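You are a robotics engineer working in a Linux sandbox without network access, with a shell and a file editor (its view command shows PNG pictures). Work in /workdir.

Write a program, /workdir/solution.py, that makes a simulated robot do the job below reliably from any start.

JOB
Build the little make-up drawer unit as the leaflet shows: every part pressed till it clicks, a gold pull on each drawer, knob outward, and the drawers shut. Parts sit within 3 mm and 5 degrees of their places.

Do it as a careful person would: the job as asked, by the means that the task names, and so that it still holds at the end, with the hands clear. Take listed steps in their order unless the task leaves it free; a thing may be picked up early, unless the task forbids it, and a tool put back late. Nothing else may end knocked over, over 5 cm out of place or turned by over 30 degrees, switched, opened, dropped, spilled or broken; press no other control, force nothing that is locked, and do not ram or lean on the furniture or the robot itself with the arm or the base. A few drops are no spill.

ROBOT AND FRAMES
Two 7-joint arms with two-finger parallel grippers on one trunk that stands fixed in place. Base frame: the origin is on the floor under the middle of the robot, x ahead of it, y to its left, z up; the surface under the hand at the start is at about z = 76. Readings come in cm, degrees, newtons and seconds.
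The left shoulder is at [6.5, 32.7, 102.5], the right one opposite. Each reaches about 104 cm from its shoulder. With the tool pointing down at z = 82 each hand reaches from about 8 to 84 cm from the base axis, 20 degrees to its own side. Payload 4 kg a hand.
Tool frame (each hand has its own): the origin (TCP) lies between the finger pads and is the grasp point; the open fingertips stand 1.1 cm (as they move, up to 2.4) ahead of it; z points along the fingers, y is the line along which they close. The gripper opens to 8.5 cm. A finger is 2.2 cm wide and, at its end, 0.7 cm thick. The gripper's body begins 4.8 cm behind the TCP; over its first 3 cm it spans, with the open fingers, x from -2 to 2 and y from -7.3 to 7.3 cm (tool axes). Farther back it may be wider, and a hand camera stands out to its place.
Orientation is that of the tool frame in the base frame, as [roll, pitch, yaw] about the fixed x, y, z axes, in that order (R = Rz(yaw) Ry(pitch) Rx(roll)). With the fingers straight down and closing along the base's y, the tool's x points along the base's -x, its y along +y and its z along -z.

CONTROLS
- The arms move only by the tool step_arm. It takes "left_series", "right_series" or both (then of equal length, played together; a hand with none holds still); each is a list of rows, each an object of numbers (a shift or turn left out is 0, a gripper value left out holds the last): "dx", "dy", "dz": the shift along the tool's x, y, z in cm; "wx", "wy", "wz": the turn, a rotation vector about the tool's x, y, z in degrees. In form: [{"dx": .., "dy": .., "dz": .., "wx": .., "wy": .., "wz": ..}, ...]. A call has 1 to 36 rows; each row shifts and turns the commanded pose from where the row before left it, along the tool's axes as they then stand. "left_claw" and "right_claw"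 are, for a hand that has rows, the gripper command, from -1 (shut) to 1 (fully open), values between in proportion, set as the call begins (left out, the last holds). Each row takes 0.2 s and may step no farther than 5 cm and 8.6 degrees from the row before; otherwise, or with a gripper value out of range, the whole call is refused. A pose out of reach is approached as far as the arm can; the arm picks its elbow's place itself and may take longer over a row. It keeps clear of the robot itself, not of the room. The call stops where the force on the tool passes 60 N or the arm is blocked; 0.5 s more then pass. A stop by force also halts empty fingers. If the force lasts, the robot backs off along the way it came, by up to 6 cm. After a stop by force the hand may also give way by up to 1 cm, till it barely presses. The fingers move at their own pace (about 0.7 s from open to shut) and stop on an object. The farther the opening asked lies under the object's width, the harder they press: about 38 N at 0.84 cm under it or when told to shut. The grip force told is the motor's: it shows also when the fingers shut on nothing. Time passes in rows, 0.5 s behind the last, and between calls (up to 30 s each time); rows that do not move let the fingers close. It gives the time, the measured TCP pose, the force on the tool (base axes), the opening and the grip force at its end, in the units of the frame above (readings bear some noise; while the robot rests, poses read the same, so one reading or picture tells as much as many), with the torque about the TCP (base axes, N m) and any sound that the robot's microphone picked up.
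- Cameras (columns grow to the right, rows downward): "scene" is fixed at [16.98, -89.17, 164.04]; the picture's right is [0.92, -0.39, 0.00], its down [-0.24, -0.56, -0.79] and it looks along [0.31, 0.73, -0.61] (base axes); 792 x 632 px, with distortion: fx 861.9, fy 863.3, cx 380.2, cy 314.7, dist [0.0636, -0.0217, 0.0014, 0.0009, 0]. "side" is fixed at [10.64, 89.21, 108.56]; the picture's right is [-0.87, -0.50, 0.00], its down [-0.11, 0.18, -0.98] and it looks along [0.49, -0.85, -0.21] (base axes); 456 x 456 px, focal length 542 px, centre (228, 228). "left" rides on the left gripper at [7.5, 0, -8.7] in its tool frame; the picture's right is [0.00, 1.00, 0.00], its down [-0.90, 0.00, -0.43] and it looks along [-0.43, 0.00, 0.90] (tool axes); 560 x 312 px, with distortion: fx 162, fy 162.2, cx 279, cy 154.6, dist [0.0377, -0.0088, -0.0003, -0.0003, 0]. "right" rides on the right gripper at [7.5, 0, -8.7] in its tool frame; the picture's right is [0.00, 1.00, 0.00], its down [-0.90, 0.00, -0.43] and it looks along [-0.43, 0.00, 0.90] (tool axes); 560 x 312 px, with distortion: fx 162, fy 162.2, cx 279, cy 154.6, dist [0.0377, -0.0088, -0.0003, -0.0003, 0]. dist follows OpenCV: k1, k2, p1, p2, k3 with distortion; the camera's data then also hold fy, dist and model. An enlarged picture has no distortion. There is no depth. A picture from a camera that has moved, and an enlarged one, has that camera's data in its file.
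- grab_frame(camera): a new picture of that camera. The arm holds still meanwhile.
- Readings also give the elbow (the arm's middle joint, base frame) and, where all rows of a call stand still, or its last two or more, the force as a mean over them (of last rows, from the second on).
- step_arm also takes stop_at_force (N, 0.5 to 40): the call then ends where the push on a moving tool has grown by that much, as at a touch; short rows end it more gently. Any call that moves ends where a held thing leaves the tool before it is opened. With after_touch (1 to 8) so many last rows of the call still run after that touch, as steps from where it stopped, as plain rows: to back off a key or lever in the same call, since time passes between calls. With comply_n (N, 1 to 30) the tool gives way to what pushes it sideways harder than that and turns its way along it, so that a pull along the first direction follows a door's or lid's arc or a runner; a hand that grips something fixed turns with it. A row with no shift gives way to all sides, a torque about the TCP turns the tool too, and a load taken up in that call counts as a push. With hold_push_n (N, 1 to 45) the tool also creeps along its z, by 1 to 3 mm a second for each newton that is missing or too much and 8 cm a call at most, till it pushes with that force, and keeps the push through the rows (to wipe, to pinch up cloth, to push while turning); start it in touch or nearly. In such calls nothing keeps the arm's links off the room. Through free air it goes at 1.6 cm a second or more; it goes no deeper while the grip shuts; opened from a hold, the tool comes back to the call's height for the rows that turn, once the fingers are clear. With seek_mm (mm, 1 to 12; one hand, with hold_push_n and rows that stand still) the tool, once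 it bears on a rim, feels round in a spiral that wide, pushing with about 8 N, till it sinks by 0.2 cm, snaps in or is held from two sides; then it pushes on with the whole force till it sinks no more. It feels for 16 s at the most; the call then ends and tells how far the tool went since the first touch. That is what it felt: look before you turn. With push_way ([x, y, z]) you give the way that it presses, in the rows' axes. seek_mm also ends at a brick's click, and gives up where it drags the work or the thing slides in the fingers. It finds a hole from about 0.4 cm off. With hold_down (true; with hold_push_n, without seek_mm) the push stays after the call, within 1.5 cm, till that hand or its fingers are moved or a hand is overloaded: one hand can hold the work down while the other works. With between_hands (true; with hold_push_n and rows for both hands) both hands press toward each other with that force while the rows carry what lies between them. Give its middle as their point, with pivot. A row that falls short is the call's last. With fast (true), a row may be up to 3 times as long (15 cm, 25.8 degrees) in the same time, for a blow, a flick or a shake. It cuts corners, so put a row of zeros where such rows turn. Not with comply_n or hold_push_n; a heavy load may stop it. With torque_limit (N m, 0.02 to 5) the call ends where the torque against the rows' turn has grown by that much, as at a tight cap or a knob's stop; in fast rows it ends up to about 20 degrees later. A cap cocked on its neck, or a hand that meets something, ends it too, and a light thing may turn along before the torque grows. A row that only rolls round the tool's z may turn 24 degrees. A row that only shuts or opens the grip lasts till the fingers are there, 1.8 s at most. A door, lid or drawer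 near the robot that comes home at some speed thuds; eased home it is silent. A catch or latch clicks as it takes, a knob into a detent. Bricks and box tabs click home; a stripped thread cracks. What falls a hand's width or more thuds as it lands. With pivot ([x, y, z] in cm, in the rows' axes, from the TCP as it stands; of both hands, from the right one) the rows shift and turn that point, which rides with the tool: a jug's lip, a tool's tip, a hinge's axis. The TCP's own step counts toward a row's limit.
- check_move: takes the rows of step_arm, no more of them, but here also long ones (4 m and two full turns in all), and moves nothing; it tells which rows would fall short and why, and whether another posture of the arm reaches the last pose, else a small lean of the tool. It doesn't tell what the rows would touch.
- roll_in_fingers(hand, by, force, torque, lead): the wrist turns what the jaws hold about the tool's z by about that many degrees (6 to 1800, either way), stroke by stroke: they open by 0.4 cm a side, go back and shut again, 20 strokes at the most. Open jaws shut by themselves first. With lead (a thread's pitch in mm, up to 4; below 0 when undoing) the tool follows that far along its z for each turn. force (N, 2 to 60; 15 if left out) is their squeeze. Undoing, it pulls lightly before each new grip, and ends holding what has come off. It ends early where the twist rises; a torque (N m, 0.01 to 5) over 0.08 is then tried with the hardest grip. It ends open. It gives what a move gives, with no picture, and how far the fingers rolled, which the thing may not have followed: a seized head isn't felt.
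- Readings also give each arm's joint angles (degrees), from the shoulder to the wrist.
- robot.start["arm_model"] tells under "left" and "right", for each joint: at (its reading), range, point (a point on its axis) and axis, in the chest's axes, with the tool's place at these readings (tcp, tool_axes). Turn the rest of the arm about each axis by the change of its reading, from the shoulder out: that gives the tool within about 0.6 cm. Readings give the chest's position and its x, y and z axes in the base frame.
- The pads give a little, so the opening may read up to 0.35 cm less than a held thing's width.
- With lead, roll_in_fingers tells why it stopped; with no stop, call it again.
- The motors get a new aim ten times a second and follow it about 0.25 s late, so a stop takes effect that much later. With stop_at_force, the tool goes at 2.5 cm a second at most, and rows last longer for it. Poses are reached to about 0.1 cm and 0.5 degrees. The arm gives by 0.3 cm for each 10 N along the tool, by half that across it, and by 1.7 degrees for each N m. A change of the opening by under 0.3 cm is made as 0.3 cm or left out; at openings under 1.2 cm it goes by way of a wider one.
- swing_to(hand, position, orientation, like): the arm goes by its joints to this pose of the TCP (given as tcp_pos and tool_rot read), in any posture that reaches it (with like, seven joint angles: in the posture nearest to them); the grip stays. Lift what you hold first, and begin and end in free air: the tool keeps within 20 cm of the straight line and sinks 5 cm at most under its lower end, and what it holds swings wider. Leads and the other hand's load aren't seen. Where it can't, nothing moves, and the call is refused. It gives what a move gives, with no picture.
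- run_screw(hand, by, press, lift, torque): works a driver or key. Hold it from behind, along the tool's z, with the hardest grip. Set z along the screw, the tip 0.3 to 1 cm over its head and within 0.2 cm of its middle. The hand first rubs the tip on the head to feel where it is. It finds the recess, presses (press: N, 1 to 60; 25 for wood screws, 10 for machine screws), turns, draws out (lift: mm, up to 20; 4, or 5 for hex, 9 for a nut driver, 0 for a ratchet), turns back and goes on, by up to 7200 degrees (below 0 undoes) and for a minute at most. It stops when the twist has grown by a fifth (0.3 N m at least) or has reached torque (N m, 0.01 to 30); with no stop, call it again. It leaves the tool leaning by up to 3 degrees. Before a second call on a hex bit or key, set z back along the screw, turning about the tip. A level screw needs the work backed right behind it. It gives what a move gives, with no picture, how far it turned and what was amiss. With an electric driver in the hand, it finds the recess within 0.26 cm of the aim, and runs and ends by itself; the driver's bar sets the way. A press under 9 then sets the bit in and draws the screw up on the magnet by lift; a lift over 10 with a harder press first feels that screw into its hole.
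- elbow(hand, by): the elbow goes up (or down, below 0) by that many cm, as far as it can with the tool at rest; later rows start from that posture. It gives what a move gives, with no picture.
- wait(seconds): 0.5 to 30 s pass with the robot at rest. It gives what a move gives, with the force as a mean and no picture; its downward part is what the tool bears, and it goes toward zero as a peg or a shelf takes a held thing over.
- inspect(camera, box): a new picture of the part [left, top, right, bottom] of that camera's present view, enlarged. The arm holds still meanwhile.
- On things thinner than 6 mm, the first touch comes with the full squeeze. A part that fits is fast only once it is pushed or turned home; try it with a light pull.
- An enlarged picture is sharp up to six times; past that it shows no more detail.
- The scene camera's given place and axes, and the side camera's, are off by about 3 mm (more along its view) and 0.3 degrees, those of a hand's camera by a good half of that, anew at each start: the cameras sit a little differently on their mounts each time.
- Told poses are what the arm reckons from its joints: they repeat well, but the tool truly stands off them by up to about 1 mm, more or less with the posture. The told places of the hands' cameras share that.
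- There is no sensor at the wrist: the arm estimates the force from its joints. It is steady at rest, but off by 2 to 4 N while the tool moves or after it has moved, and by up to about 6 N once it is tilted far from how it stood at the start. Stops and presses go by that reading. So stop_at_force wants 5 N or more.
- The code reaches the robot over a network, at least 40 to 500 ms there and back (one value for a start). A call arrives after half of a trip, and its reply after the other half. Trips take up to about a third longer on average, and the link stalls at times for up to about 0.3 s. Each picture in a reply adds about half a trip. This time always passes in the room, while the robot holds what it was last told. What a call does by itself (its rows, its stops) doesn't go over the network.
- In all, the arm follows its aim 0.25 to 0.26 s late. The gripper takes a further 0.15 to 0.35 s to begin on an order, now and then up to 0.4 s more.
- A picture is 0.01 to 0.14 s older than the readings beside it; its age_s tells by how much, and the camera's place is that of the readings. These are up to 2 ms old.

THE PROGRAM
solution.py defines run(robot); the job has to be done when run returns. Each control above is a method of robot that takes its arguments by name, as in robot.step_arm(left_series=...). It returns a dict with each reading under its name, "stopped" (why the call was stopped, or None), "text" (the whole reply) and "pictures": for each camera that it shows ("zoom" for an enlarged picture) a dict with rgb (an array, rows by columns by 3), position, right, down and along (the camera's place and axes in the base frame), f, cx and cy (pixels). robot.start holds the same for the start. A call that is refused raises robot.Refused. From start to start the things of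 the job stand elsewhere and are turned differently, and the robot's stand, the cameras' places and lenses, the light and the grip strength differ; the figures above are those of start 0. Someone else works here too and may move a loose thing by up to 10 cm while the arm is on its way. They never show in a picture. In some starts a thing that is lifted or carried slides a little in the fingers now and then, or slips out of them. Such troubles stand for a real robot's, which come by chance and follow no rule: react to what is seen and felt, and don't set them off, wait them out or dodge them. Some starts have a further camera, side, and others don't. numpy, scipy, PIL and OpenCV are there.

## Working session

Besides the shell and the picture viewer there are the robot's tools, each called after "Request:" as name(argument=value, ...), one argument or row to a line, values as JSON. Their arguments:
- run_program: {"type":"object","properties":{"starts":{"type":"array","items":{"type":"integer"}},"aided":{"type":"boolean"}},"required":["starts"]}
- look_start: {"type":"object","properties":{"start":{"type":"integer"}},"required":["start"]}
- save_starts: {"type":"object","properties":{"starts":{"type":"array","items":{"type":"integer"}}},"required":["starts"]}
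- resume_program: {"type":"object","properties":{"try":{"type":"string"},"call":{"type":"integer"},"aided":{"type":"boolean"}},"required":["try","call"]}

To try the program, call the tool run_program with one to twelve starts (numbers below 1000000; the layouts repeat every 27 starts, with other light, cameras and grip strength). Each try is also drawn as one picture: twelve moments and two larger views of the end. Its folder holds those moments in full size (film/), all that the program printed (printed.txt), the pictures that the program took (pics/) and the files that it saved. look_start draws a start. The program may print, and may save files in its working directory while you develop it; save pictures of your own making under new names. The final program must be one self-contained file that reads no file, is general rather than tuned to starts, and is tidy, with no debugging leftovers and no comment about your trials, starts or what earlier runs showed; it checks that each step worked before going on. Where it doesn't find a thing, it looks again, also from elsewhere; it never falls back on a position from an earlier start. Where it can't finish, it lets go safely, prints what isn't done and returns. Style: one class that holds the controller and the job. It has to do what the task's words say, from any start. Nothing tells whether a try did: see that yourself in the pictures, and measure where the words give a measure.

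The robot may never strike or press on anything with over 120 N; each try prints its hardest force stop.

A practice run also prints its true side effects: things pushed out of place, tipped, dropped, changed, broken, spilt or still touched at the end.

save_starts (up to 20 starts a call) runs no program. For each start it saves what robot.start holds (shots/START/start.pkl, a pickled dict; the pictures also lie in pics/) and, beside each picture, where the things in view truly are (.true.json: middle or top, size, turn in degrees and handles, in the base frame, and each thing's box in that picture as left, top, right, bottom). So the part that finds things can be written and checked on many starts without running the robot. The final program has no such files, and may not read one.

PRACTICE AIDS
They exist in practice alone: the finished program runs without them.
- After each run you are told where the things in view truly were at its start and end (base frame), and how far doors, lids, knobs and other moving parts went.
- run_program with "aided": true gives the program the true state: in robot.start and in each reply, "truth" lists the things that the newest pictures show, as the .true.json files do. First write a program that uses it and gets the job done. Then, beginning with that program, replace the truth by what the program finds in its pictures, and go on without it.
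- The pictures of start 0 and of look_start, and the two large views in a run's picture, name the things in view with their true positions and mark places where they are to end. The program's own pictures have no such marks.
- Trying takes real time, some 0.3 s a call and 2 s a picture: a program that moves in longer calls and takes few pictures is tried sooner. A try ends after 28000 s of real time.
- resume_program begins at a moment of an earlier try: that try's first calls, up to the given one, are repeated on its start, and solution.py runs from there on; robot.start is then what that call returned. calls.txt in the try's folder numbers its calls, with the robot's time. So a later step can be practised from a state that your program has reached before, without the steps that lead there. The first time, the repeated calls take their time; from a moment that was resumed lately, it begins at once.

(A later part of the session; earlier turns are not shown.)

View /workdir/runs/036_start40/film.png

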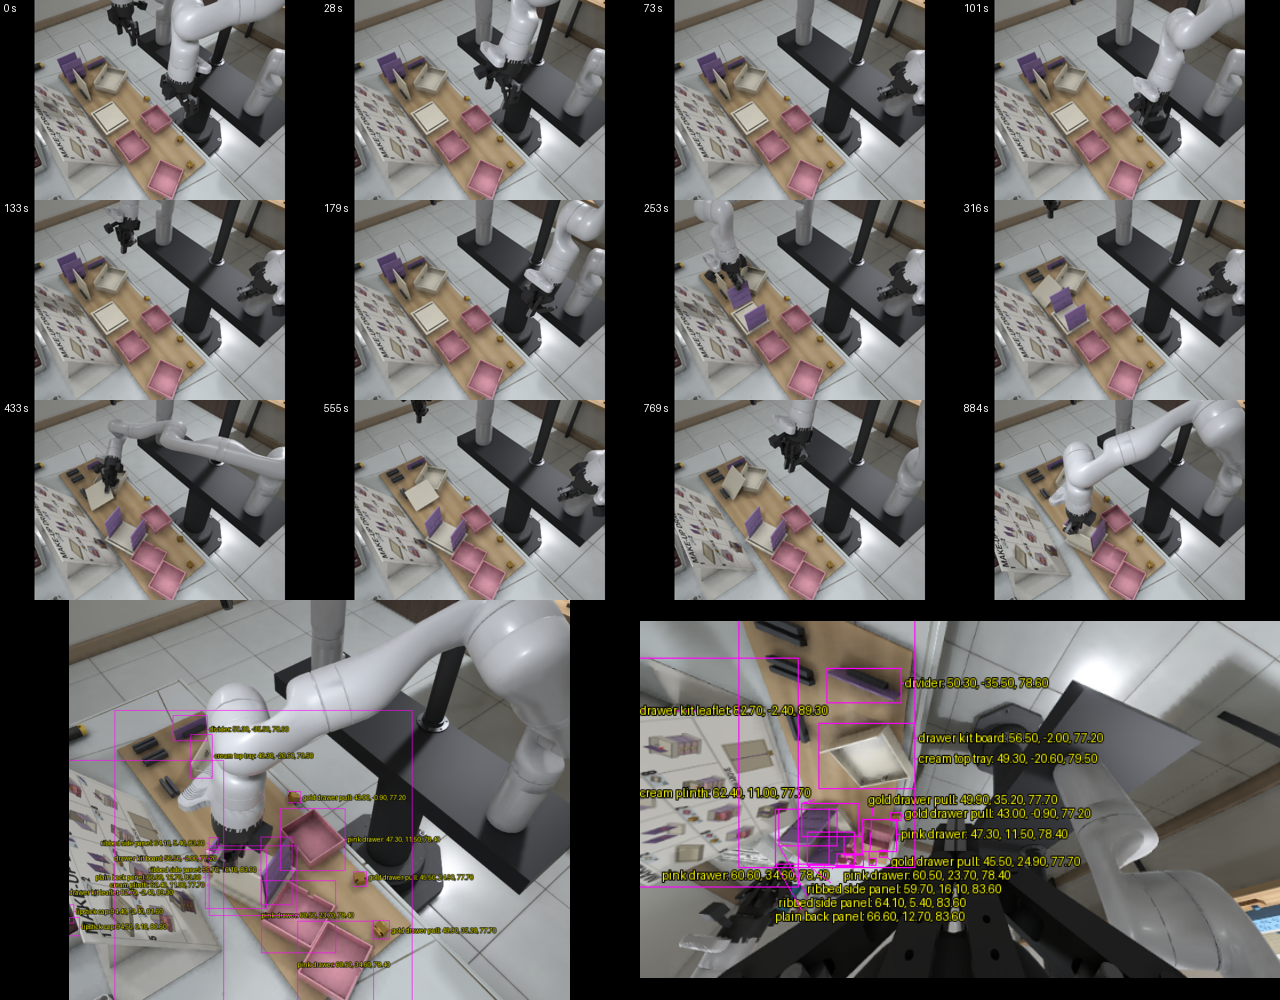

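```bash
cd /workdir && sed -n '/^PLAN back left 5.95/,/^lost plinth/p' runs/036_start40/log.txt | grep -v " view " | sed -E 's/ +/ /g' | cut -c1-190 | head -24; echo; sed -n '/^PLAN back left 5.6/,/^SETBACK the back does not/p' runs/036_start37/log.txt | grep -vE " view |^creep" | sed -E 's/ +/ /g; s/ q=\[[^]]*\]//' | cut -c1-150 | head -62
```

```text
PLAN back left 5.95 0.55 [ 0. 1.76 12.57 -122.05 122.05 10.68]
 #153 r t=379.6 n=16 {'right_claw': -1.0} p=[32.64, -39.8, 105.68] r=[-172.7, 18.6, -68.6] F=[-0.4, 0.3, -0.1] w=0.0 q=[-35, 3, -2, 106, -17, 83, -33] 
 #154 l t=387.7 n=31 {'left_claw': -0.6235294117647059} p=[53.99, -19.73, 85.05] r=[-117.9, 4.6, -78.8] F=[0.3, -1.9, -0.2] w=1.59 q=[62, 68, -19, 62, 86, 78, -31] 
measure back 1 [ 0.13 0.1 0.04 -0.19 0.39 -0.26] 0.8518519
 #156 l t=391.3 n=8 {'stop_at_force': 12} p=[58.07, -18.62, 83.04] r=[-118.7, 4.7, -78.8] F=[0.3, -1.6, 1.9] w=1.59 q=[59, 70, -18, 60, 87, 74, -29] 
 #157 l t=393.6 n=5 {'left_claw': -1.0} p=[58.05, -18.64, 83.06] r=[-118.6, 4.7, -78.8] F=[0.2, -1.7, 1.9] w=0.48 q=[59, 70, -18, 60, 87, 74, -29] 
 #158 l t=395.4 n=5 p=[58.04, -18.6, 85.65] r=[-118.5, 4.5, -78.8] F=[1.6, -2.5, -2.0] w=0.48 q=[59, 68, -18, 61, 86, 75, -28] 
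 #159 l t=405.6 n=36 p=[62.99, -14.86, 104.66] r=[163.4, 2.5, 71.3] F=[3.3, -0.8, 1.6] w=0.48 q=[38, 60, -36, 12, 38, 93, -117] 
 #160 l t=408.9 n=12 p=[65.32, -16.69, 94.26] r=[169.6, 9.8, 88.4] F=[0.8, -5.6, 6.8] w=0.52 q=[36, 69, -35, 12, 33, 87, -133] 
 #161 l t=411.5 n=9 p=[67.48, -3.9, 94.04] r=[169.7, 10.2, 88.5] F=[2.7, -6.0, 3.5] w=0.48 q=[16, 57, -42, 45, 34, 72, -134] 
measure plinth 2 [ 1.45 0.86 -0.05 0.02 0.3 -0.44] 0.16255593
SETBACK the plinth is not where it was
 #164 l t=421.3 n=36 p=[58.05, -18.36, 95.06] r=[-118.6, 4.8, -78.8] F=[0.2, 0.2, -0.3] w=0.48 q=[54, 61, -28, 60, 90, 82, -19] 
 #165 l t=423.5 n=7 p=[58.04, -18.3, 85.68] r=[-118.6, 4.9, -78.8] F=[0.2, 0.2, -0.2] w=0.48 q=[55, 69, -27, 61, 93, 80, -28] 
measure back 1 [-0. 0. -0.01 0.01 -0.03 0.04] 0.2922438
 #167 l t=432.5 n=36 {'stop_at_force': 10} p=[56.17, -12.49, 83.02] r=[-113.2, 17.4, -52.2] F=[0.4, -0.3, 1.1] w=0.48 q=[63, 90, -21, 16, 84, 106, -5] 
 #168 l t=437.4 n=20 {'stop_at_force': 10} p=[56.11, -12.45, 82.55] r=[-112.3, 16.4, -52.1] F=[-1.9, 1.1, 9.6] w=0.52 q=[63, 90, -21, 18, 84, 105, -8] 
 #169 l t=440.3 n=4 {'left_claw': -0.6235294117647059} p=[56.12, -12.48, 82.6] r=[-111.9, 15.9, -51.9] F=[1.3, -0.9, -1.3] w=1.59 q=[63, 90, -21, 19, 84, 105, -8] 
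 #170 l t=442.2 n=5 p=[52.69, -14.05, 83.63] r=[-113.4, 17.5, -52.3] F=[2.2, -1.3, -0.4] w=1.59 q=[66, 90, -21, 16, 82, 108, -6] 
 #171 l t=443.6 n=3 p=[52.63, -14.26, 83.95] r=[-113.5, 17.5, -52.8] F=[0.4, 0.1, -1.6] w=1.59 q=[66, 89, -21, 17, 82, 108, -6] 
 #172 l t=448.7 n=19 p=[47.71, 8.13, 107.77] r=[-179.7, -14.9, -0.1] F=[1.4, -1.2, 0.5] w=1.59 q=[1, 23, -52, 83, 30, 74, -56] 
 #174 l t=452.5 n=10 p=[47.75, 29.16, 107.87] r=[-179.7, -14.9, -0.1] F=[1.7, -1.5, 1.3] w=1.59 q=[-42, 10, -56, 96, 13, 64, -17] 
 #176 l t=458.1 n=16 {'left_claw': -1.0} p=[32.81, 36.16, 105.84] r=[173.0, 18.7, 68.6] F=[3.3, -2.4, 1.0] w=0.0 q=[-64, 2, -38, 106, -17, 82, -39] 
 #177 r t=462.5 n=16 p=[47.65, -11.86, 107.69] r=[179.9, -15.1, -0.1] F=[0.3, 0.1, -0.5] w=0.0 q=[8, 15, -32, 88, 18, 68, -43] 

PLAN back left 5.6 0.9 [ 0.84 4.5 12.96 110.4 -110.4 -29.58]
 #154 r t=313.2 n=16 {'right_claw': -1.0} p=[37.43, -40.16, 105.53] r=[-172.7, 18.6, -68.8] F=[-0.9, 0.1, 1.4] w=0.0 
 #155 l t=320.1 n=28 {'left_claw': -0.25043749504585855} p=[57.51, -18.14, 87.07] r=[-142.0, 2.3, -83.7] F=[-1.3, 1.1, -0.8] w=3.19 
measure back 1 [ 0.19 -0.03 0.08 0.24 -0.14 -0.02] 0.84375
 #157 l t=323.1 n=7 {'stop_at_force': 12} p=[60.42, -17.78, 83.56] r=[-141.8, 2.4, -84.0] F=[-1.8, -1.1, -1.2] w=3.19 
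 #158 l t=325.2 n=5 {'left_claw': -1.0} p=[60.6, -17.75, 83.99] r=[-140.7, 2.2, -83.8] F=[1.7, -0.6, 1.7] w=1.08 
 #159 l t=328.2 n=12 p=[64.0, -17.6, 88.36] r=[-141.8, 2.5, -84.0] F=[-0.3, -0.7, -3.1] w=0.47 
 #160 l t=329.8 n=5 p=[64.04, -17.59, 90.94] r=[-141.8, 2.5, -84.0] F=[1.2, -1.8, -2.5] w=0.47 
 #161 l t=338.0 n=34 p=[44.92, 6.67, 109.71] r=[-179.8, -30.2, -64.9] F=[-2.7, 0.2, -0.1] w=0.47 
measure back 1 [ 0.15 -0.02 0.31 -0.02 -0.71 -0.15] 0.65625
 #163 r t=341.8 n=15 p=[50.61, -5.74, 122.68] r=[-179.6, 30.5, -64.3] F=[-1.1, -0.5, -0.3] w=0.0 
PLAN back right 2.65 0.9 [ -0. -3.2 12.15 -90.73 90.73 52.38]
 #164 r t=344.3 n=6 {'right_claw': -0.45882352941176474} p=[48.88, -2.36, 116.18] r=[-179.6, 30.5, -64.3] F=[-0.5, -0.4, -0.1] w=2.29 
measure back 1 [-0.22 0.28 0.06 -0.27 -0.16 -0.27] 0.84090906
 #166 r t=347.3 n=7 {'stop_at_force': 12} p=[47.73, 0.12, 112.33] r=[-179.8, 30.2, -64.7] F=[-0.6, 0.6, 0.9] w=2.29 
 #167 r t=349.5 n=5 {'right_claw': -1.0} p=[47.79, 0.14, 112.32] r=[-179.6, 30.2, -64.8] F=[2.0, 1.4, 1.0] w=0.47 
 #168 l t=351.1 n=4 {'left_claw': -0.6235294117647059} p=[44.88, 6.69, 109.73] r=[-179.8, -30.2, -65.1] F=[-4.0, -0.2, -1.1] w=1.61 
 #169 l t=352.9 n=6 p=[43.95, 8.73, 113.64] r=[-179.8, -30.2, -65.1] F=[-3.1, -0.2, -1.5] w=1.61 
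 #170 l t=358.4 n=22 {'left_claw': -1.0} p=[37.74, 36.03, 105.5] r=[172.8, 18.7, 68.6] F=[-2.3, 1.0, 0.5] w=0.0 
 #171 l t=361.6 n=0 p=[37.69, 36.03, 105.65] r=[173.0, 18.6, 68.5] F=[-3.2, 0.2, 0.9] w=0.0 
 #172 r t=369.2 n=32 p=[72.39, -19.63, 93.44] r=[-160.5, 58.0, -72.5] F=[-2.0, 0.5, -0.9] w=0.47 
 #173 r t=371.8 n=10 p=[72.14, -5.11, 93.37] r=[-160.5, 58.0, -72.4] F=[-2.9, 0.4, 0.3] w=0.47 
measure plinth 2 [-0.06 0.11 -0.08 -0.2 -0.17 0.39] 0.74302995
measure plinth 1 [ 0.18 -0.26 -0.07 0.27 0.16 -0.24] 0.6988407
measure back 2 [-0.1 0.01 0.02 -0.04 1.09 -0.14] 0.7874658
 #178 r t=374.1 n=5 p=[71.92, -5.6, 91.58] r=[-179.3, 60.4, -88.4] F=[-2.8, 0.8, 0.3] w=0.47 
measure plinth 2 [-0.02 0.07 0. 0.14 -0.13 0.16] 0.7948372
measure plinth 1 [ 0.19 -0.28 -0.05 0.17 0.28 -0.32] 0.7204046
measure back 2 [ 0.05 0.01 -0.06 -0.01 -0.06 0.04] 0.91444737
 #183 r t=376.1 n=4 p=[71.86, -4.5, 91.78] r=[-179.3, 57.6, -88.0] F=[-2.3, 1.2, -0.9] w=0.47 
 #184 r t=377.1 n=2 p=[71.85, -4.5, 91.57] r=[-179.3, 57.5, -88.5] F=[-1.5, 0.5, -0.4] w=0.47 
 #185 r t=378.0 n=2 p=[71.85, -4.49, 91.19] r=[-179.4, 57.6, -88.6] F=[-2.4, 0.4, 0.7] w=0.47 
 #186 r t=379.0 n=2 p=[71.99, -4.56, 91.08] r=[-179.4, 57.5, -88.1] F=[-2.9, -0.6, 0.3] w=0.47 
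 #187 r t=380.6 n=5 p=[71.94, -4.52, 90.43] r=[-179.5, 57.5, -88.1] F=[-2.6, 1.6, 0.4] w=0.47 
follow [ 0.03 -0.04 0. -0.11 -0.1 0.38] [-2.6 1.6 0.4]
 #188 r t=384.0 n=14 p=[71.96, -4.69, 89.79] r=[-179.8, 60.5, -88.4] F=[-2.4, 1.3, 4.0] w=0.47 
follow [ 0.01 0.03 0.44 -0.21 0.09 0.33] [-2.4 1.3 4. ]
 #189 r t=385.1 n=3 p=[71.97, -4.69, 89.78] r=[-179.7, 60.4, -88.3] F=[-3.7, 0.6, 8.8] w=0.47 
 #190 r t=386.3 n=3 p=[71.99, -4.69, 89.77] r=[-179.5, 60.4, -88.1] F=[-3.4, 0.7, 14.7] w=0.47 
 #191 r t=387.5 n=3 p=[72.0, -4.69, 89.76] r=[-179.3, 60.3, -88.0] F=[-4.6, 0.0, 19.6] w=0.47 
 #192 r t=388.7 n=3 p=[72.03, -4.68, 89.76] r=[-179.1, 60.3, -87.7] F=[-3.9, 0.2, 24.3] w=0.47 
 #193 r t=389.9 n=3 p=[72.05, -4.68, 89.75] r=[-179.0, 60.2, -87.6] F=[-5.6, -0.7, 30.3] w=0.47 
 #194 r t=391.0 n=3 p=[72.06, -4.67, 89.74] r=[-178.8, 60.2, -87.5] F=[-4.8, -0.3, 34.8] w=0.53 
 #195 r t=392.2 n=3 p=[72.07, -4.66, 89.74] r=[-178.7, 60.2, -87.4] F=[-4.5, -0.2, 40.6] w=0.53 
 #196 r t=393.4 n=3 p=[72.08, -4.66, 89.73] r=[-178.6, 60.2, -87.4] F=[-3.9, 0.0, 45.1] w=0.53 
pressed [-1.1 -0.8 44.8] False
 #197 r t=395.8 n=9 p=[72.05, -4.61, 89.77] r=[-178.7, 60.0, -87.4] F=[-1.4, 0.7, 1.7] w=0.47 
 #198 r t=397.5 n=4 {'right_claw': -0.6705882352941177} p=[72.07, -4.6, 89.78] r=[-177.8, 60.1, -86.6] F=[-1.4, 2.2, 1.9] w=1.36 
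 #199 r t=399.5 n=5 {'right_claw': -1.0} p=[71.9, -4.59, 89.76] r=[-178.1, 60.0, -87.0] F=[-4.5, 1.7, 2.3] w=0.47 
 #200 r t=400.7 n=3 p=[71.91, -4.59, 89.75] r=[-178.1, 60.0, -87.0] F=[-4.8, 1.6, 7.3] w=0.47 
 #201 r t=401.9 n=3 p=[71.92, -4.58, 89.75] r=[-178.1, 60.0, -87.0] F=[-5.8, -0.2, 12.4] w=0.47 
 #202 r t=403.2 n=3 p=[71.93, -4.58, 89.74] r=[-178.1, 60.0, -87.0] F=[-5.1, -0.1, 18.1] w=0.47 
 #203 r t=404.3 n=3 p=[71.94, -4.58, 89.74] r=[-178.0, 60.0, -86.9] F=[-4.2, 0.3, 22.6] w=0.47 
 #204 r t=405.5 n=3 p=[71.94, -4.58, 89.73] r=[-177.9, 60.0, -86.9] F=[-3.9, 0.4, 28.5] w=0.53 
 #205 r t=406.7 n=3 p=[71.95, -4.58, 89.73] r=[-177.9, 60.0, -86.9] F=[-5.1, -0.3, 33.4] w=0.53 
 #206 r t=407.9 n=3 p=[71.97, -4.59, 89.72] r=[-177.9, 60.0, -86.9] F=[-4.6, -0.2, 39.2] w=0.53 
 #207 r t=409.1 n=3 p=[71.97, -4.58, 89.72] r=[-177.9, 60.0, -86.9] F=[-3.9, 0.0, 43.7] w=0.53 
 #208 r t=410.4 n=3 p=[71.98, -4.58, 89.72] r=[-177.9, 59.9, -86.9] F=[-5.3, -0.8, 48.7] w=0.53 
pressed [-2.5 -1.6 48.4] False
 #209 r t=413.0 n=10 p=[71.92, -4.59, 89.77] r=[-177.7, 60.0, -86.6] F=[-1.4, 2.1, 1.1] w=0.47 
 #210 r t=414.7 n=4 {'right_claw': -0.6705882352941177} p=[71.94, -4.6, 89.78] r=[-177.7, 59.9, -86.6] F=[-1.0, 1.5, 3.1] w=1.36 
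 #211 r t=416.9 n=5 {'right_claw': -1.0} p=[71.86, -4.56, 89.74] r=[-177.8, 59.8, -86.6] F=[-3.9, 0.1, 2.7] w=0.53 
```

```bash
cd /workdir && ls && wc -l src/*.py && cat dev/ed.py dev/mk.sh dev/final.py
```

```text
__pycache__
dev
pics
runs
shots
solution.py
src
start0
view
  374 src/a_geom.py
  145 src/b_vision.py
  172 src/c_find.py
 1087 src/d_ctrl.py
 1778 total
def sub(f,a,b):
    f={'D':'/workdir/src/d_ctrl.py','C':'/workdir/src/c_find.py','A':'/workdir/src/a_geom.py','B':'/workdir/src/b_vision.py'}.get(f,f)
    s=open(f).read(); assert s.count(a)==1,(f,a,s.count(a))
    open(f,'w').write(s.replace(a,b))
def between(f,a,b,new):
    """replace from the start of a up to (not including) b"""
    f={'D':'/workdir/src/d_ctrl.py','C':'/workdir/src/c_find.py','A':'/workdir/src/a_geom.py','B':'/workdir/src/b_vision.py'}.get(f,f)
    s=open(f).read(); assert s.count(a)==1,(f,a,s.count(a)); i=s.index(a); j=s.index(b,i+1)
    open(f,'w').write(s[:i]+new+s[j:])
#!/bin/bash
# usage: mk.sh experiment.py
cd /workdir; cat src/[a-y]*.py dev/rec.py $1 > solution.py; python3 -m py_compile solution.py
import re,glob,sys
s=''.join(open(f).read() for f in sorted(glob.glob('/workdir/src/[a-y]*.py')))
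s=re.sub(r"\n    def note\(self, \*a\):\n        pass\n?","",s)
s=re.sub(r"^ *(if tries >= 2000: )?self\.note\(.*\n","",s,flags=re.M)
s=re.sub(r"^ *self\.tag = .*\n","",s,flags=re.M)
s=s.replace("        found, share = fit(views, shape, pose, spread, pivot, others, tries)\n        frame = pose if pivot is None else pivot\n        return found, share\n","        return fit(views, shape, pose, spread, pivot, others, tries)\n")
s=s.replace("for done, (label, step, look_first)","for done, (_, step, look_first)")
s=re.sub(r"\n+(# -{60,} )",lambda m:"\n\n\n"+m.group(1),s)
s=s.rstrip()+"\n\n\ndef run(robot):\n    DrawerUnitBuilder(robot).build()\n"
assert 'note' not in s and 'self.tag' not in s
open('/workdir/solution.py','w').write(s); compile(s,'solution.py','exec')
print(len(s.splitlines()),'lines; long:',[i+1 for i,l in enumerate(s.splitlines()) if len(l)>120])
```

```bash
cd /workdir && sed -n 1,420p src/d_ctrl.py
```

```text
# ---------------------------------------------------------------- the job

SIDE_SEATS = [shift(-0.6, 5.75, 0.6), shift(-0.6, -5.75, 0.6)]
BACK_SEAT = shift(4.55, 0, 0.6)
DRAWER_SEATS = [shift(-0.4, 0, z) for z in (1.6, 5.1, 8.6)]
PULL_SEAT = shift(-5.175, 0, 2.2)
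TRAY_SEAT = shift(0, 0, 11.9)
DIVIDER_SEAT = shift(0, 0, 1.3)

# How deep a part goes into its seat, the corner that goes in first, and the way that it is then drawn along.
JOINTS = {'side': Record(force=42, depth=1.0, corner=np.array([-4.5, 0, 0]), way=np.array([-1, 0, 0])),
          'back': Record(force=42, depth=1.0, corner=np.array([0, 6.0, 0]), way=np.array([0, 1, 0])),
          'tray': Record(force=6, depth=0.9, corner=np.array([-5.1, 0, 0]), way=np.array([1, 0, 0])),
          'divider': Record(force=35, depth=1.9, corner=np.array([5.15, 0, 0]), way=np.array([1, 0, 0])),
          'pull': Record(force=21, depth=1.6, way=np.zeros(3))}
SYMMETRIES = {'side': [HALF_TURN], 'back': [HALF_TURN], 'divider': [HALF_TURN]}

# How far a carried part keeps from other things, and the lanes along the board in which it may go round them.
MARGINS = {'pull': 1.0, 'drawer': 1.5, 'tray': 3.0, 'side': 2.2, 'back': 2.2, 'divider': 2.2}
LANES = (0.5, -3.0, -7.0, -8.5)

# The back panel is brought in sideways behind the side panels, leaning forward so as to stay within reach.
BEHIND = shift(0.9, 0, 12.2) @ turn(y=-10) @ shift(z=-8.2)

# The spaces that a drawer needs in front of the plinth, the back panel behind it, and a hand before a drawer's knob.
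APRON = shift(-12.5)
APRON_SPACE = np.reshape([-21.5, -5.7, -6.5, 6.5, -1, 12], (1, 3, 2))
BACK_SPACE = np.reshape([4.6, 7.6, -21, 6.5, 2, 18], (1, 3, 2))
KNOB_SPACE = np.reshape([-9.8, -4.7, -3.4, 3.4, 0.5, 12], (1, 3, 2))

# The kit's board: how high it lies, and where its racks and the leaflet stand on it.
BOARD_HEIGHT = 76.9
RACKED = {'side 1': shift(6.2, -30.4), 'side 2': shift(6.2, -35.9), 'back': shift(7.8, -19.5),
          'divider': shift(-6.2, -33.5)}
FIXTURES = {'board': np.eye(4), 'table': shift(z=-0.9), 'leaflet': shift(13.15, 0, -0.9) @ turn(y=28)}

DRAWERS = ['drawer 1', 'drawer 2', 'drawer 3']
PARTS = ['plinth', *RACKED, *DRAWERS, 'tray', 'pull 1', 'pull 2', 'pull 3']
MOVABLE = ('drawer', 'tray', 'pull')
SCATTERED = ('plinth', *MOVABLE)
KINDS = (*SCATTERED, 'side', 'back', 'divider')

# How a pull can be set down, the most useful way first.
PULL_STANCES = [np.eye(4), *(shift(z=0.275) @ turn(y=angle) for angle in (90, -90)),
                *(shift(z=0.4) @ turn(x=angle) for angle in (90, -90)), OVER]

STIFFNESS = 14.0
LOOKING = turn(y=-15) @ HALF_TURN @ DOWN
MEETING = shift(48, 0, 106)
READY_JOINTS = [-5, 15, -25, 95, 5, 70, -30]


class DrawerUnitBuilder:
    """Moves the two arms, keeps track of where the parts are, and builds the unit.

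    One hand works at a time while the other waits beside the unit and lends its camera. A RuntimeError is a setback:
    the parts are looked for anew and the step is tried again.
    """

    def __init__(self, robot):
        self.robot = robot
        self.setbacks = RuntimeError, KeyError, robot.Refused
        self.readings = dict(robot.start)
        self.lenses = {hand: robot.start['pictures'][hand] for hand in SIDES}
        self.aims = {hand: self.tool(hand) for hand in SIDES}
        self.parks = {hand: shift(38, 44 * side, 110) @ HALF_TURN @ DOWN for hand, side in SIDES.items()}
        self.mounts = {hand: np.zeros(3) for hand in SIDES}
        self.poses = {}
        self.former = {}
        self.fitted = {}
        self.awkward = []
        self.hand = self.load = self.grip = self.subject = self.origin = self.chosen = None
        self.width = 0.0
        self.clicked = False

    # ------------------------------------------------------------ what is where

    def family(self, name):
        """A part and all that is fitted to it."""
        return [name] + [m for child, (base, _) in self.fitted.items() if base == name for m in self.family(child)]

    def root(self, name):
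        return self.root(self.fitted[name][0]) if name in self.fitted else name

    def loose(self, *kinds):
        return [name for name in self.poses if kind_of(name) in kinds and name not in self.fitted]

    def put(self, name, pose):
        self.poses[name] = pose
        for child, (base, seat) in self.fitted.items():
            if base == name:
                self.put(child, pose @ seat)

    def attach(self, name, base, seat):
        self.fitted[name] = base, seat
        self.put(base, self.poses[base])

    def forget(self, name):
        for member in self.family(name):
            self.poses.pop(member, None)

    def doubt(self, name):
        """Has a part looked for anew."""
        self.former[name] = self.poses[name]
        self.forget(name)

    def bodies(self, name, pose):
        """The boxes and poses of a part's family, were the part at pose."""
        change = pose @ inverse(self.poses[name])
        return [(shape_of(member).boxes, change @ self.poses[member]) for member in self.family(name)]

    def things(self, without=()):
        return [(shape_of(name).boxes, pose) for name, pose in self.poses.items() if name not in without]

    def outline(self, name):
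        return np.vstack([carry(self.poses[member], shape_of(member).corners) for member in self.family(name)])

    # ------------------------------------------------------------ moving

    def call(self, control, **arguments):
        reply = getattr(self.robot, control)(**arguments)
        self.readings.update(reply)
        self.clicked |= any(line.startswith('heard') and 'snap' in line for line in reply['text'].splitlines())
        if self.load:
            self.put(self.load, self.tool() @ self.grip)
        return reply

    def tool(self, hand=None):
        hand = hand or self.hand
        pose = shift(*self.readings[hand + '_tcp_pos'])
        pose[:3, :3] = Rotation.from_euler('xyz', self.readings[hand + '_tool_rot'], degrees=True).as_matrix()
        return pose

    def force(self):
        return np.array(self.readings[self.hand + '_ft_force'])

    def joints(self):
        return np.array(self.readings[self.hand + '_joint angles'])

    def opening(self, hand=None):
        return self.readings[(hand or self.hand) + '_width']

    def path(self, goals, pace=4.0):
        """Poses in short steps through the goals, turning the way round that the wrist allows."""
        poses = [self.aims[self.hand]]
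        wound = -SIDES[self.hand] * self.joints()[[4, 6]].sum()
        for goal in goals:
            start = poses[-1]
            (lean0, heading0), (lean1, heading1) = lean_and_heading(start), lean_and_heading(goal)
            swing = wrap(heading1 - heading0)
            distance, angle = gap_between(start, goal)
            if angle > 20 or distance > 20:
                swing += 360 * np.round((winding(self.hand, goal) - wound - swing) / 360)
                wound = winding(self.hand, goal)
            count = max(1, distance / pace, (abs(swing) + np.linalg.norm(lean1 - lean0)) / min(8.4, 4 * pace))
            for t in np.linspace(0, 1, int(np.ceil(count)) + 1)[1:]:
                poses.append(within_reach(self.hand, shift(*(place_of(start) * (1 - t) + place_of(goal) * t))
                                          @ turn(*(lean0 * (1 - t) + lean1 * t)) @ turn(z=heading0 + swing * t) @ DOWN))
        return poses

    def move(self, *goals, pace=4.0, opening=None, rest=1, **options):
        """Moves the hand through the goals and lets it settle for rest rows. Tells why it stopped short, if it did."""
        hand = self.hand
        poses = self.path(goals, pace)
        poses += poses[-1:] * rest
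        if opening is not None:
            options[hand + '_claw'] = float(np.clip(2 * opening / FULL_OPENING - 1, -1, 1))
        for first in range(0, len(poses) - 1, 36):
            part = poses[first:first + 37]
            reply = self.call('step_arm', **{hand + '_series': rows_through(part)}, **options)
            short = reply['stopped'] or ('out of reach' in reply['text'] and 'out of reach')
            self.aims[hand] = self.tool() if short else part[-1]
            if self.load and (self.opening() < 0.5 * self.width or 'left the tool' in (short or '')):
                self.subject, self.load = self.load, None
                raise RuntimeError(f'the {kind_of(self.subject)} slipped out of the fingers')
            if short:
                return short
        return None

    def go(self, *goals, **options):
        """A move that has to arrive."""
        short = self.move(*goals, **{'rest': 2, **options})
        if short:
            self.balk(f'was stopped on its way ({short})')

    def balk(self, trouble):
        """Gives up a move, and marks the grasp that led to it as one to be avoided."""
        self.awkward += [(self.hand, self.chosen)] * (self.chosen is not None)
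        raise RuntimeError(f'the {self.hand} hand {trouble}')

    def nudge(self, way, **options):
        return self.move(shift(*way) @ self.aims[self.hand], **{'pace': 0.4, **options})

    def resync(self):
        """In free air: takes up any large gap between the pose thought to be commanded and the measured one."""
        distance, angle = gap_between(self.aims[self.hand], self.tool())
        if distance > 0.2 or angle > 1:
            goal, self.aims[self.hand] = self.aims[self.hand], self.tool()
            self.move(goal, pace=1.5, rest=2)

    def creep(self, poses):
        """Brings the held part to each pose in turn, making up for what friction left of the step before."""
        lead, twist = np.zeros(3), np.zeros(3)
        for pose in poses:
            goal = pose @ inverse(self.grip)
            self.move(shift(*place_of(goal) + lead) @ turn(*twist) @ shift(*-place_of(goal)) @ goal, pace=0.5)
            lead += 0.8 * (place_of(goal) - place_of(self.tool()))
            twist += 0.7 * rotvec_of(goal @ inverse(self.tool()))
            self.note('creep', inverse(self.tool() @ self.grip) @ pose)

    def follow(self, start, *poses, pace=0.2):
        """Moves the held part on from start, where creeping has left it, with the same allowance for friction."""
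        hold = inverse(start) @ self.aims[self.hand]
        self.move(*(pose @ hold for pose in poses), pace=pace)
        self.note('follow', inverse(poses[-1]) @ self.poses[self.load], self.force())

    def free_ways(self, goal, opening):
        """Ways up, across and down to a pose that keep clear of everything, the lowest first."""
        start, load, other = self.aims[self.hand], self.load, OTHER_HAND[self.hand]
        boxes = hand_boxes(max(self.opening(), opening or 0))
        things = self.things(without=self.family(load) if load else ())
        things.append((hand_boxes(self.opening(other)), self.tool(other)))

        def is_clear(tool):
            return ((not load or room(self.bodies(load, tool @ self.grip), things) > MARGINS[kind_of(load)])
                    and room([(boxes, tool)], things) > (1.0 if load else 1.5) and posture(self.hand, tool)[0] > 28)

        def in_lane(tool, lane):
            board = self.poses['board']
            return shift(*(lane - (inverse(board) @ tool @ self.grip)[0, 3]) * board[:3, 0]) @ tool

        for height in np.arange(min(start[2, 3], goal[2, 3]), 125, 1.0):
            first, last = (shift(z=max(0, height - end[2, 3])) @ end for end in (start, goal))
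            if not (is_clear(first) and is_clear(last)):
                continue
            rise = len(self.path([first], 2.0))
            for way in [[], *([in_lane(first, lane), in_lane(last, lane)] for lane in LANES if load)]:
                poses = self.path([first, *way, last], 2.0)[rise:]
                if all(map(is_clear, poses[3::4] + poses)):
                    yield first, *way, last, goal
                    break

    def can_follow(self, goals):
        poses = self.path(goals)
        rows = rows_through([poses[round(i)] for i in np.linspace(0, len(poses) - 1, min(len(poses), 37))])
        return 'fall short' not in self.robot.check_move(**{self.hand + '_series': rows})['text']

    def travel(self, goal, opening=None):
        """Goes to a pose, no higher than it takes to clear everything and to keep the joints off their ends."""
        way = next(filter(self.can_follow, itertools.islice(self.free_ways(goal, opening), 0, 13, 6)), None)
        if not way:
            self.balk('finds no free way')
        self.go(*way, pace=2.0 if self.load else 4.0, opening=opening)

    def is_flipped(self):
        """Whether the wrist has passed through straight and is bent the wrong way."""
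        return self.joints()[5] < -60

    def park(self):
        """Takes the hand to its place beside the unit, and unwinds the arm if it has wound itself up."""
        park = self.parks[self.hand]
        with suppress(RuntimeError):
            self.travel(park, 0)
        if np.abs(self.joints() - READY_JOINTS).max() > 60 or max(gap_between(self.tool(), park)) > 3:
            self.unwind()

    def unwind(self):
        """Lifts the hand and swings it to its parking pose, in the posture that leaves the joints the most play."""
        park = self.parks[self.hand]
        if self.tool()[2, 3] < park[2, 3] - 4:
            self.nudge([0, 0, (park - self.tool())[2, 3]], pace=2.0)
        if self.tool()[2, 3] < BOARD_HEIGHT + 10:
            raise RuntimeError(f'the {self.hand} hand cannot be lifted clear')
        angles = Rotation.from_matrix(park[:3, :3]).as_euler('xyz', degrees=True)
        self.call('swing_to', hand=self.hand, position=place_of(park).tolist(), orientation=angles.tolist(),
                  like=READY_JOINTS)
        self.aims[self.hand] = park

    def use(self, hand):
        if self.hand not in (None, hand):
            self.park()
        self.hand = hand

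    # ------------------------------------------------------------ looking

    def look(self, points, margin=1.0, hand=None):
        """An enlarged picture from a hand's camera that shows the points with a margin round them."""
        hand = hand or self.hand
        tool, lens = self.tool(hand), self.lenses[hand]
        local = (carry(inverse(tool), points) - CAMERA_MOUNT) @ CAMERA_AXES.T
        depth = np.maximum(local[:, 2:], 1.0)
        flat = np.vstack([(local[:, :2] - margin) / depth, (local[:, :2] + margin) / depth]).clip(-2, 2)
        size = np.array(lens['rgb'].shape[1::-1], float)
        pixels = np.clip(lens['f'] * flat + (lens['cx'], lens['cy']), 0, size)
        half = size / 2 * np.clip(np.max(np.ptp(pixels, axis=0) / size), 1 / 6, 1)
        middle = np.clip((pixels.min(0) + pixels.max(0)) / 2, half, size - half)
        reply = self.call('inspect', camera=hand, box=[float(v) for v in (*(middle - half), *(middle + half))])
        picture = reply['pictures']['zoom']
        view = view_of(picture, tool[:3, :3] @ self.mounts[hand])
        mount = np.eye(4)
        mount[:3, :3] = view.axes.T @ CAMERA_AXES
        view.tool = shift(*picture['position']) @ mount @ shift(*-CAMERA_MOUNT)
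        other = OTHER_HAND[hand]
        view.blockers = [(hand_boxes(self.opening(hand) + 0.1)[:7] + (-0.05, 0.05), view.tool),
                         (hand_boxes(self.opening(other)) + (-0.1, 0.1), self.tool(other))]
        return view

    def look_at(self, name, margin=1.0, hand=None):
        return self.look(self.outline(name), margin, hand)

    def calibrate(self, station):
        """Finds how the camera sits on its mount, from where it sees the open fingers before changing backgrounds."""
        outline, views = pad_outline(), []
        for heading in (30, -25, 12):
            self.go(station @ turn(z=heading), opening=FULL_OPENING)
            view = self.look(carry(self.tool(), outline.points), 0.6)
            view.blockers = []
            views.append(moved(view, inverse(view.tool)))
        pose, share = fit(views, outline, np.eye(4), (0.2, 0.2, 0.2, 0, 0, 0))
        self.note('cal', self.hand, -place_of(pose), share)
        if share > 0.7:
            self.mounts[self.hand] = -place_of(pose)

    def model(self, name):
        """The shape of a part with all that is fitted to it, and the things that may hide it."""
        members, frame = self.family(name), inverse(self.poses[name])
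        return (joined([shape_of(m) for m in members], [frame @ self.poses[m] for m in members]),
                self.things(without=(*members, *FIXTURES)))

    def measure(self, name, views, spread, pivot=None, tries=2000):
        """Fits a part to the views, starting from where it is thought to be."""
        (shape, others), pose = self.model(name), self.poses[name]
        found, share = fit(views, shape, pose, spread, pivot, others, tries)
        frame = pose if pivot is None else pivot
        if tries >= 2000: self.note('measure', name, len(views), inverse(frame) @ found @ inverse(pose) @ frame, share)
        return found, share

    def accept(self, name, pose, share):
        """Takes over a part's measured pose if the pictures bear it out."""
        if share < 0.42:
            self.subject = name
            raise RuntimeError(f'the {kind_of(name)} is not where it was')
        self.put(name, pose)
        if name == self.load:
            self.grip = inverse(self.tool()) @ pose

    def correct(self, name, views, spread):
        self.accept(name, *self.measure(name, views, spread, shift(*place_of(self.poses[name]))))

    def measure_load(self, views, doubt):
        """Measures the held part, which may have slid or swivelled between the pads."""
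        name, pads = self.load, self.tool() @ shift(z=1.4)
        pose, share = self.measure(name, views, (0.2 * doubt, 0.04, 0.2 * doubt, 0.5, 1.2 * doubt, 0.4), pads)
        for angle in range(-36, 37, 9) if share < 0.55 else ():
            self.put(name, pads @ turn(y=angle) @ inverse(pads) @ self.tool() @ self.grip)
            other_pose, other_share = self.measure(name, views, (0.7, 0.04, 0.7, 0.5, 3, 0.4), pads, 1500)
            if other_share > max(share + 0.03, 0.5):
                pose, share = other_pose, other_share
        self.put(name, self.tool() @ self.grip)
        return pose, share

    def sight(self, base, doubt=1.0, covered=False):
        """Measures the held part and its base with both hands' cameras; a covered base keeps its last measure."""
        name, watcher = self.load, OTHER_HAND[self.hand]
        margin = 0.6 + doubt / 2
        views = [self.look_at(name, margin)]
        if not covered:
            self.correct(base, [self.look_at(base, margin), *views], (0.2 * doubt, 0.2 * doubt, 0.08, 0.3, 0.3, doubt))
        seen, share = self.measure(base, [self.look_at(base, margin, watcher)], (0.25, 0.25, 0.25, 0.25, 0.25, 0.25))
        if share > 0.5:
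            views.append(moved(self.look_at(name, margin, watcher), self.poses[base] @ inverse(seen)))
        self.accept(name, *self.measure_load(views, doubt))

    # ------------------------------------------------------------ finding the parts

    def ready_arms(self):
        for self.hand in SIDES:
            self.unwind()
        for hand, side in SIDES.items():
            self.use(hand)
            self.calibrate(shift(50, 24 * side, 108) @ LOOKING)

    def overview(self, middle, depth, variant):
        """Pictures from above of the strip that runs left and right of middle; each variant from other places."""
        views = []
        for hand in sorted(SIDES, key=lambda h: h != self.hand):
            self.use(hand)
            for y in SIDES[hand] * np.array([10, 31]) + (0, 7, -7)[variant]:
                self.travel(middle @ shift(-9 - 2 * variant, y, 31) @ LOOKING)
                views.append(self.look(carry(middle, [(-depth / 2, y, 0), (depth / 2, y, 0)]), 0))
        return views

    def find_fixtures(self, variant):
        """Finds the board, and with it the racks, the panels in them and the leaflet."""
        views = self.overview(shift(60, 0, BOARD_HEIGHT), 48, variant)
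        board, share = fit(views, SHAPES['board'], find_board(views, BOARD_HEIGHT), (0.4, 0.4, 0.1, 0, 0, 0.5))
        self.note('board', board, share)
        if share < 0.3:
            return
        self.poses.update({name: board @ place for name, place in {**FIXTURES, **RACKED}.items()})
        self.poses.update({'rack ' + name: self.poses[name] @ turn(z=90 * (name == 'back')) for name in RACKED})
        self.parks = {hand: board @ shift(-24, 38 * side, 29) @ turn(x=-20 * side) @ turn(z=70 * side - 180) @ DOWN
                      for hand, side in SIDES.items()}

    def close_views(self, spot, radius, variant):
        """Two pictures of a spot from nearby."""
        x, y, z = spot
        self.use('left' if y > self.poses['board'][1, 3] - 8 else 'right')
        views = []
        for ahead, aside in np.outer((-1, 1), ((3, 6), (-3, 6), (5, 2))[variant]):
            self.travel(shift(np.clip(x, 45, 75) - 9 + ahead, y + aside, max(BOARD_HEIGHT + 22, z + 16)) @ LOOKING)
            views.append(self.look([spot], radius))
        return views

    def is_vacant(self, kind, pose):
        """Whether the known parts leave room for a part at pose. Only a pull may lie inside another part."""
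        things = [(shape_of(n).boxes if kind == 'pull' else shape_of(n).bounds[None], p) for n, p in self.poses.items()
                  if n not in FIXTURES and (kind == 'pull' or kind_of(n) != 'pull')]
        return room([(SHAPES[kind].bounds[None], pose)], things) > -0.9
```

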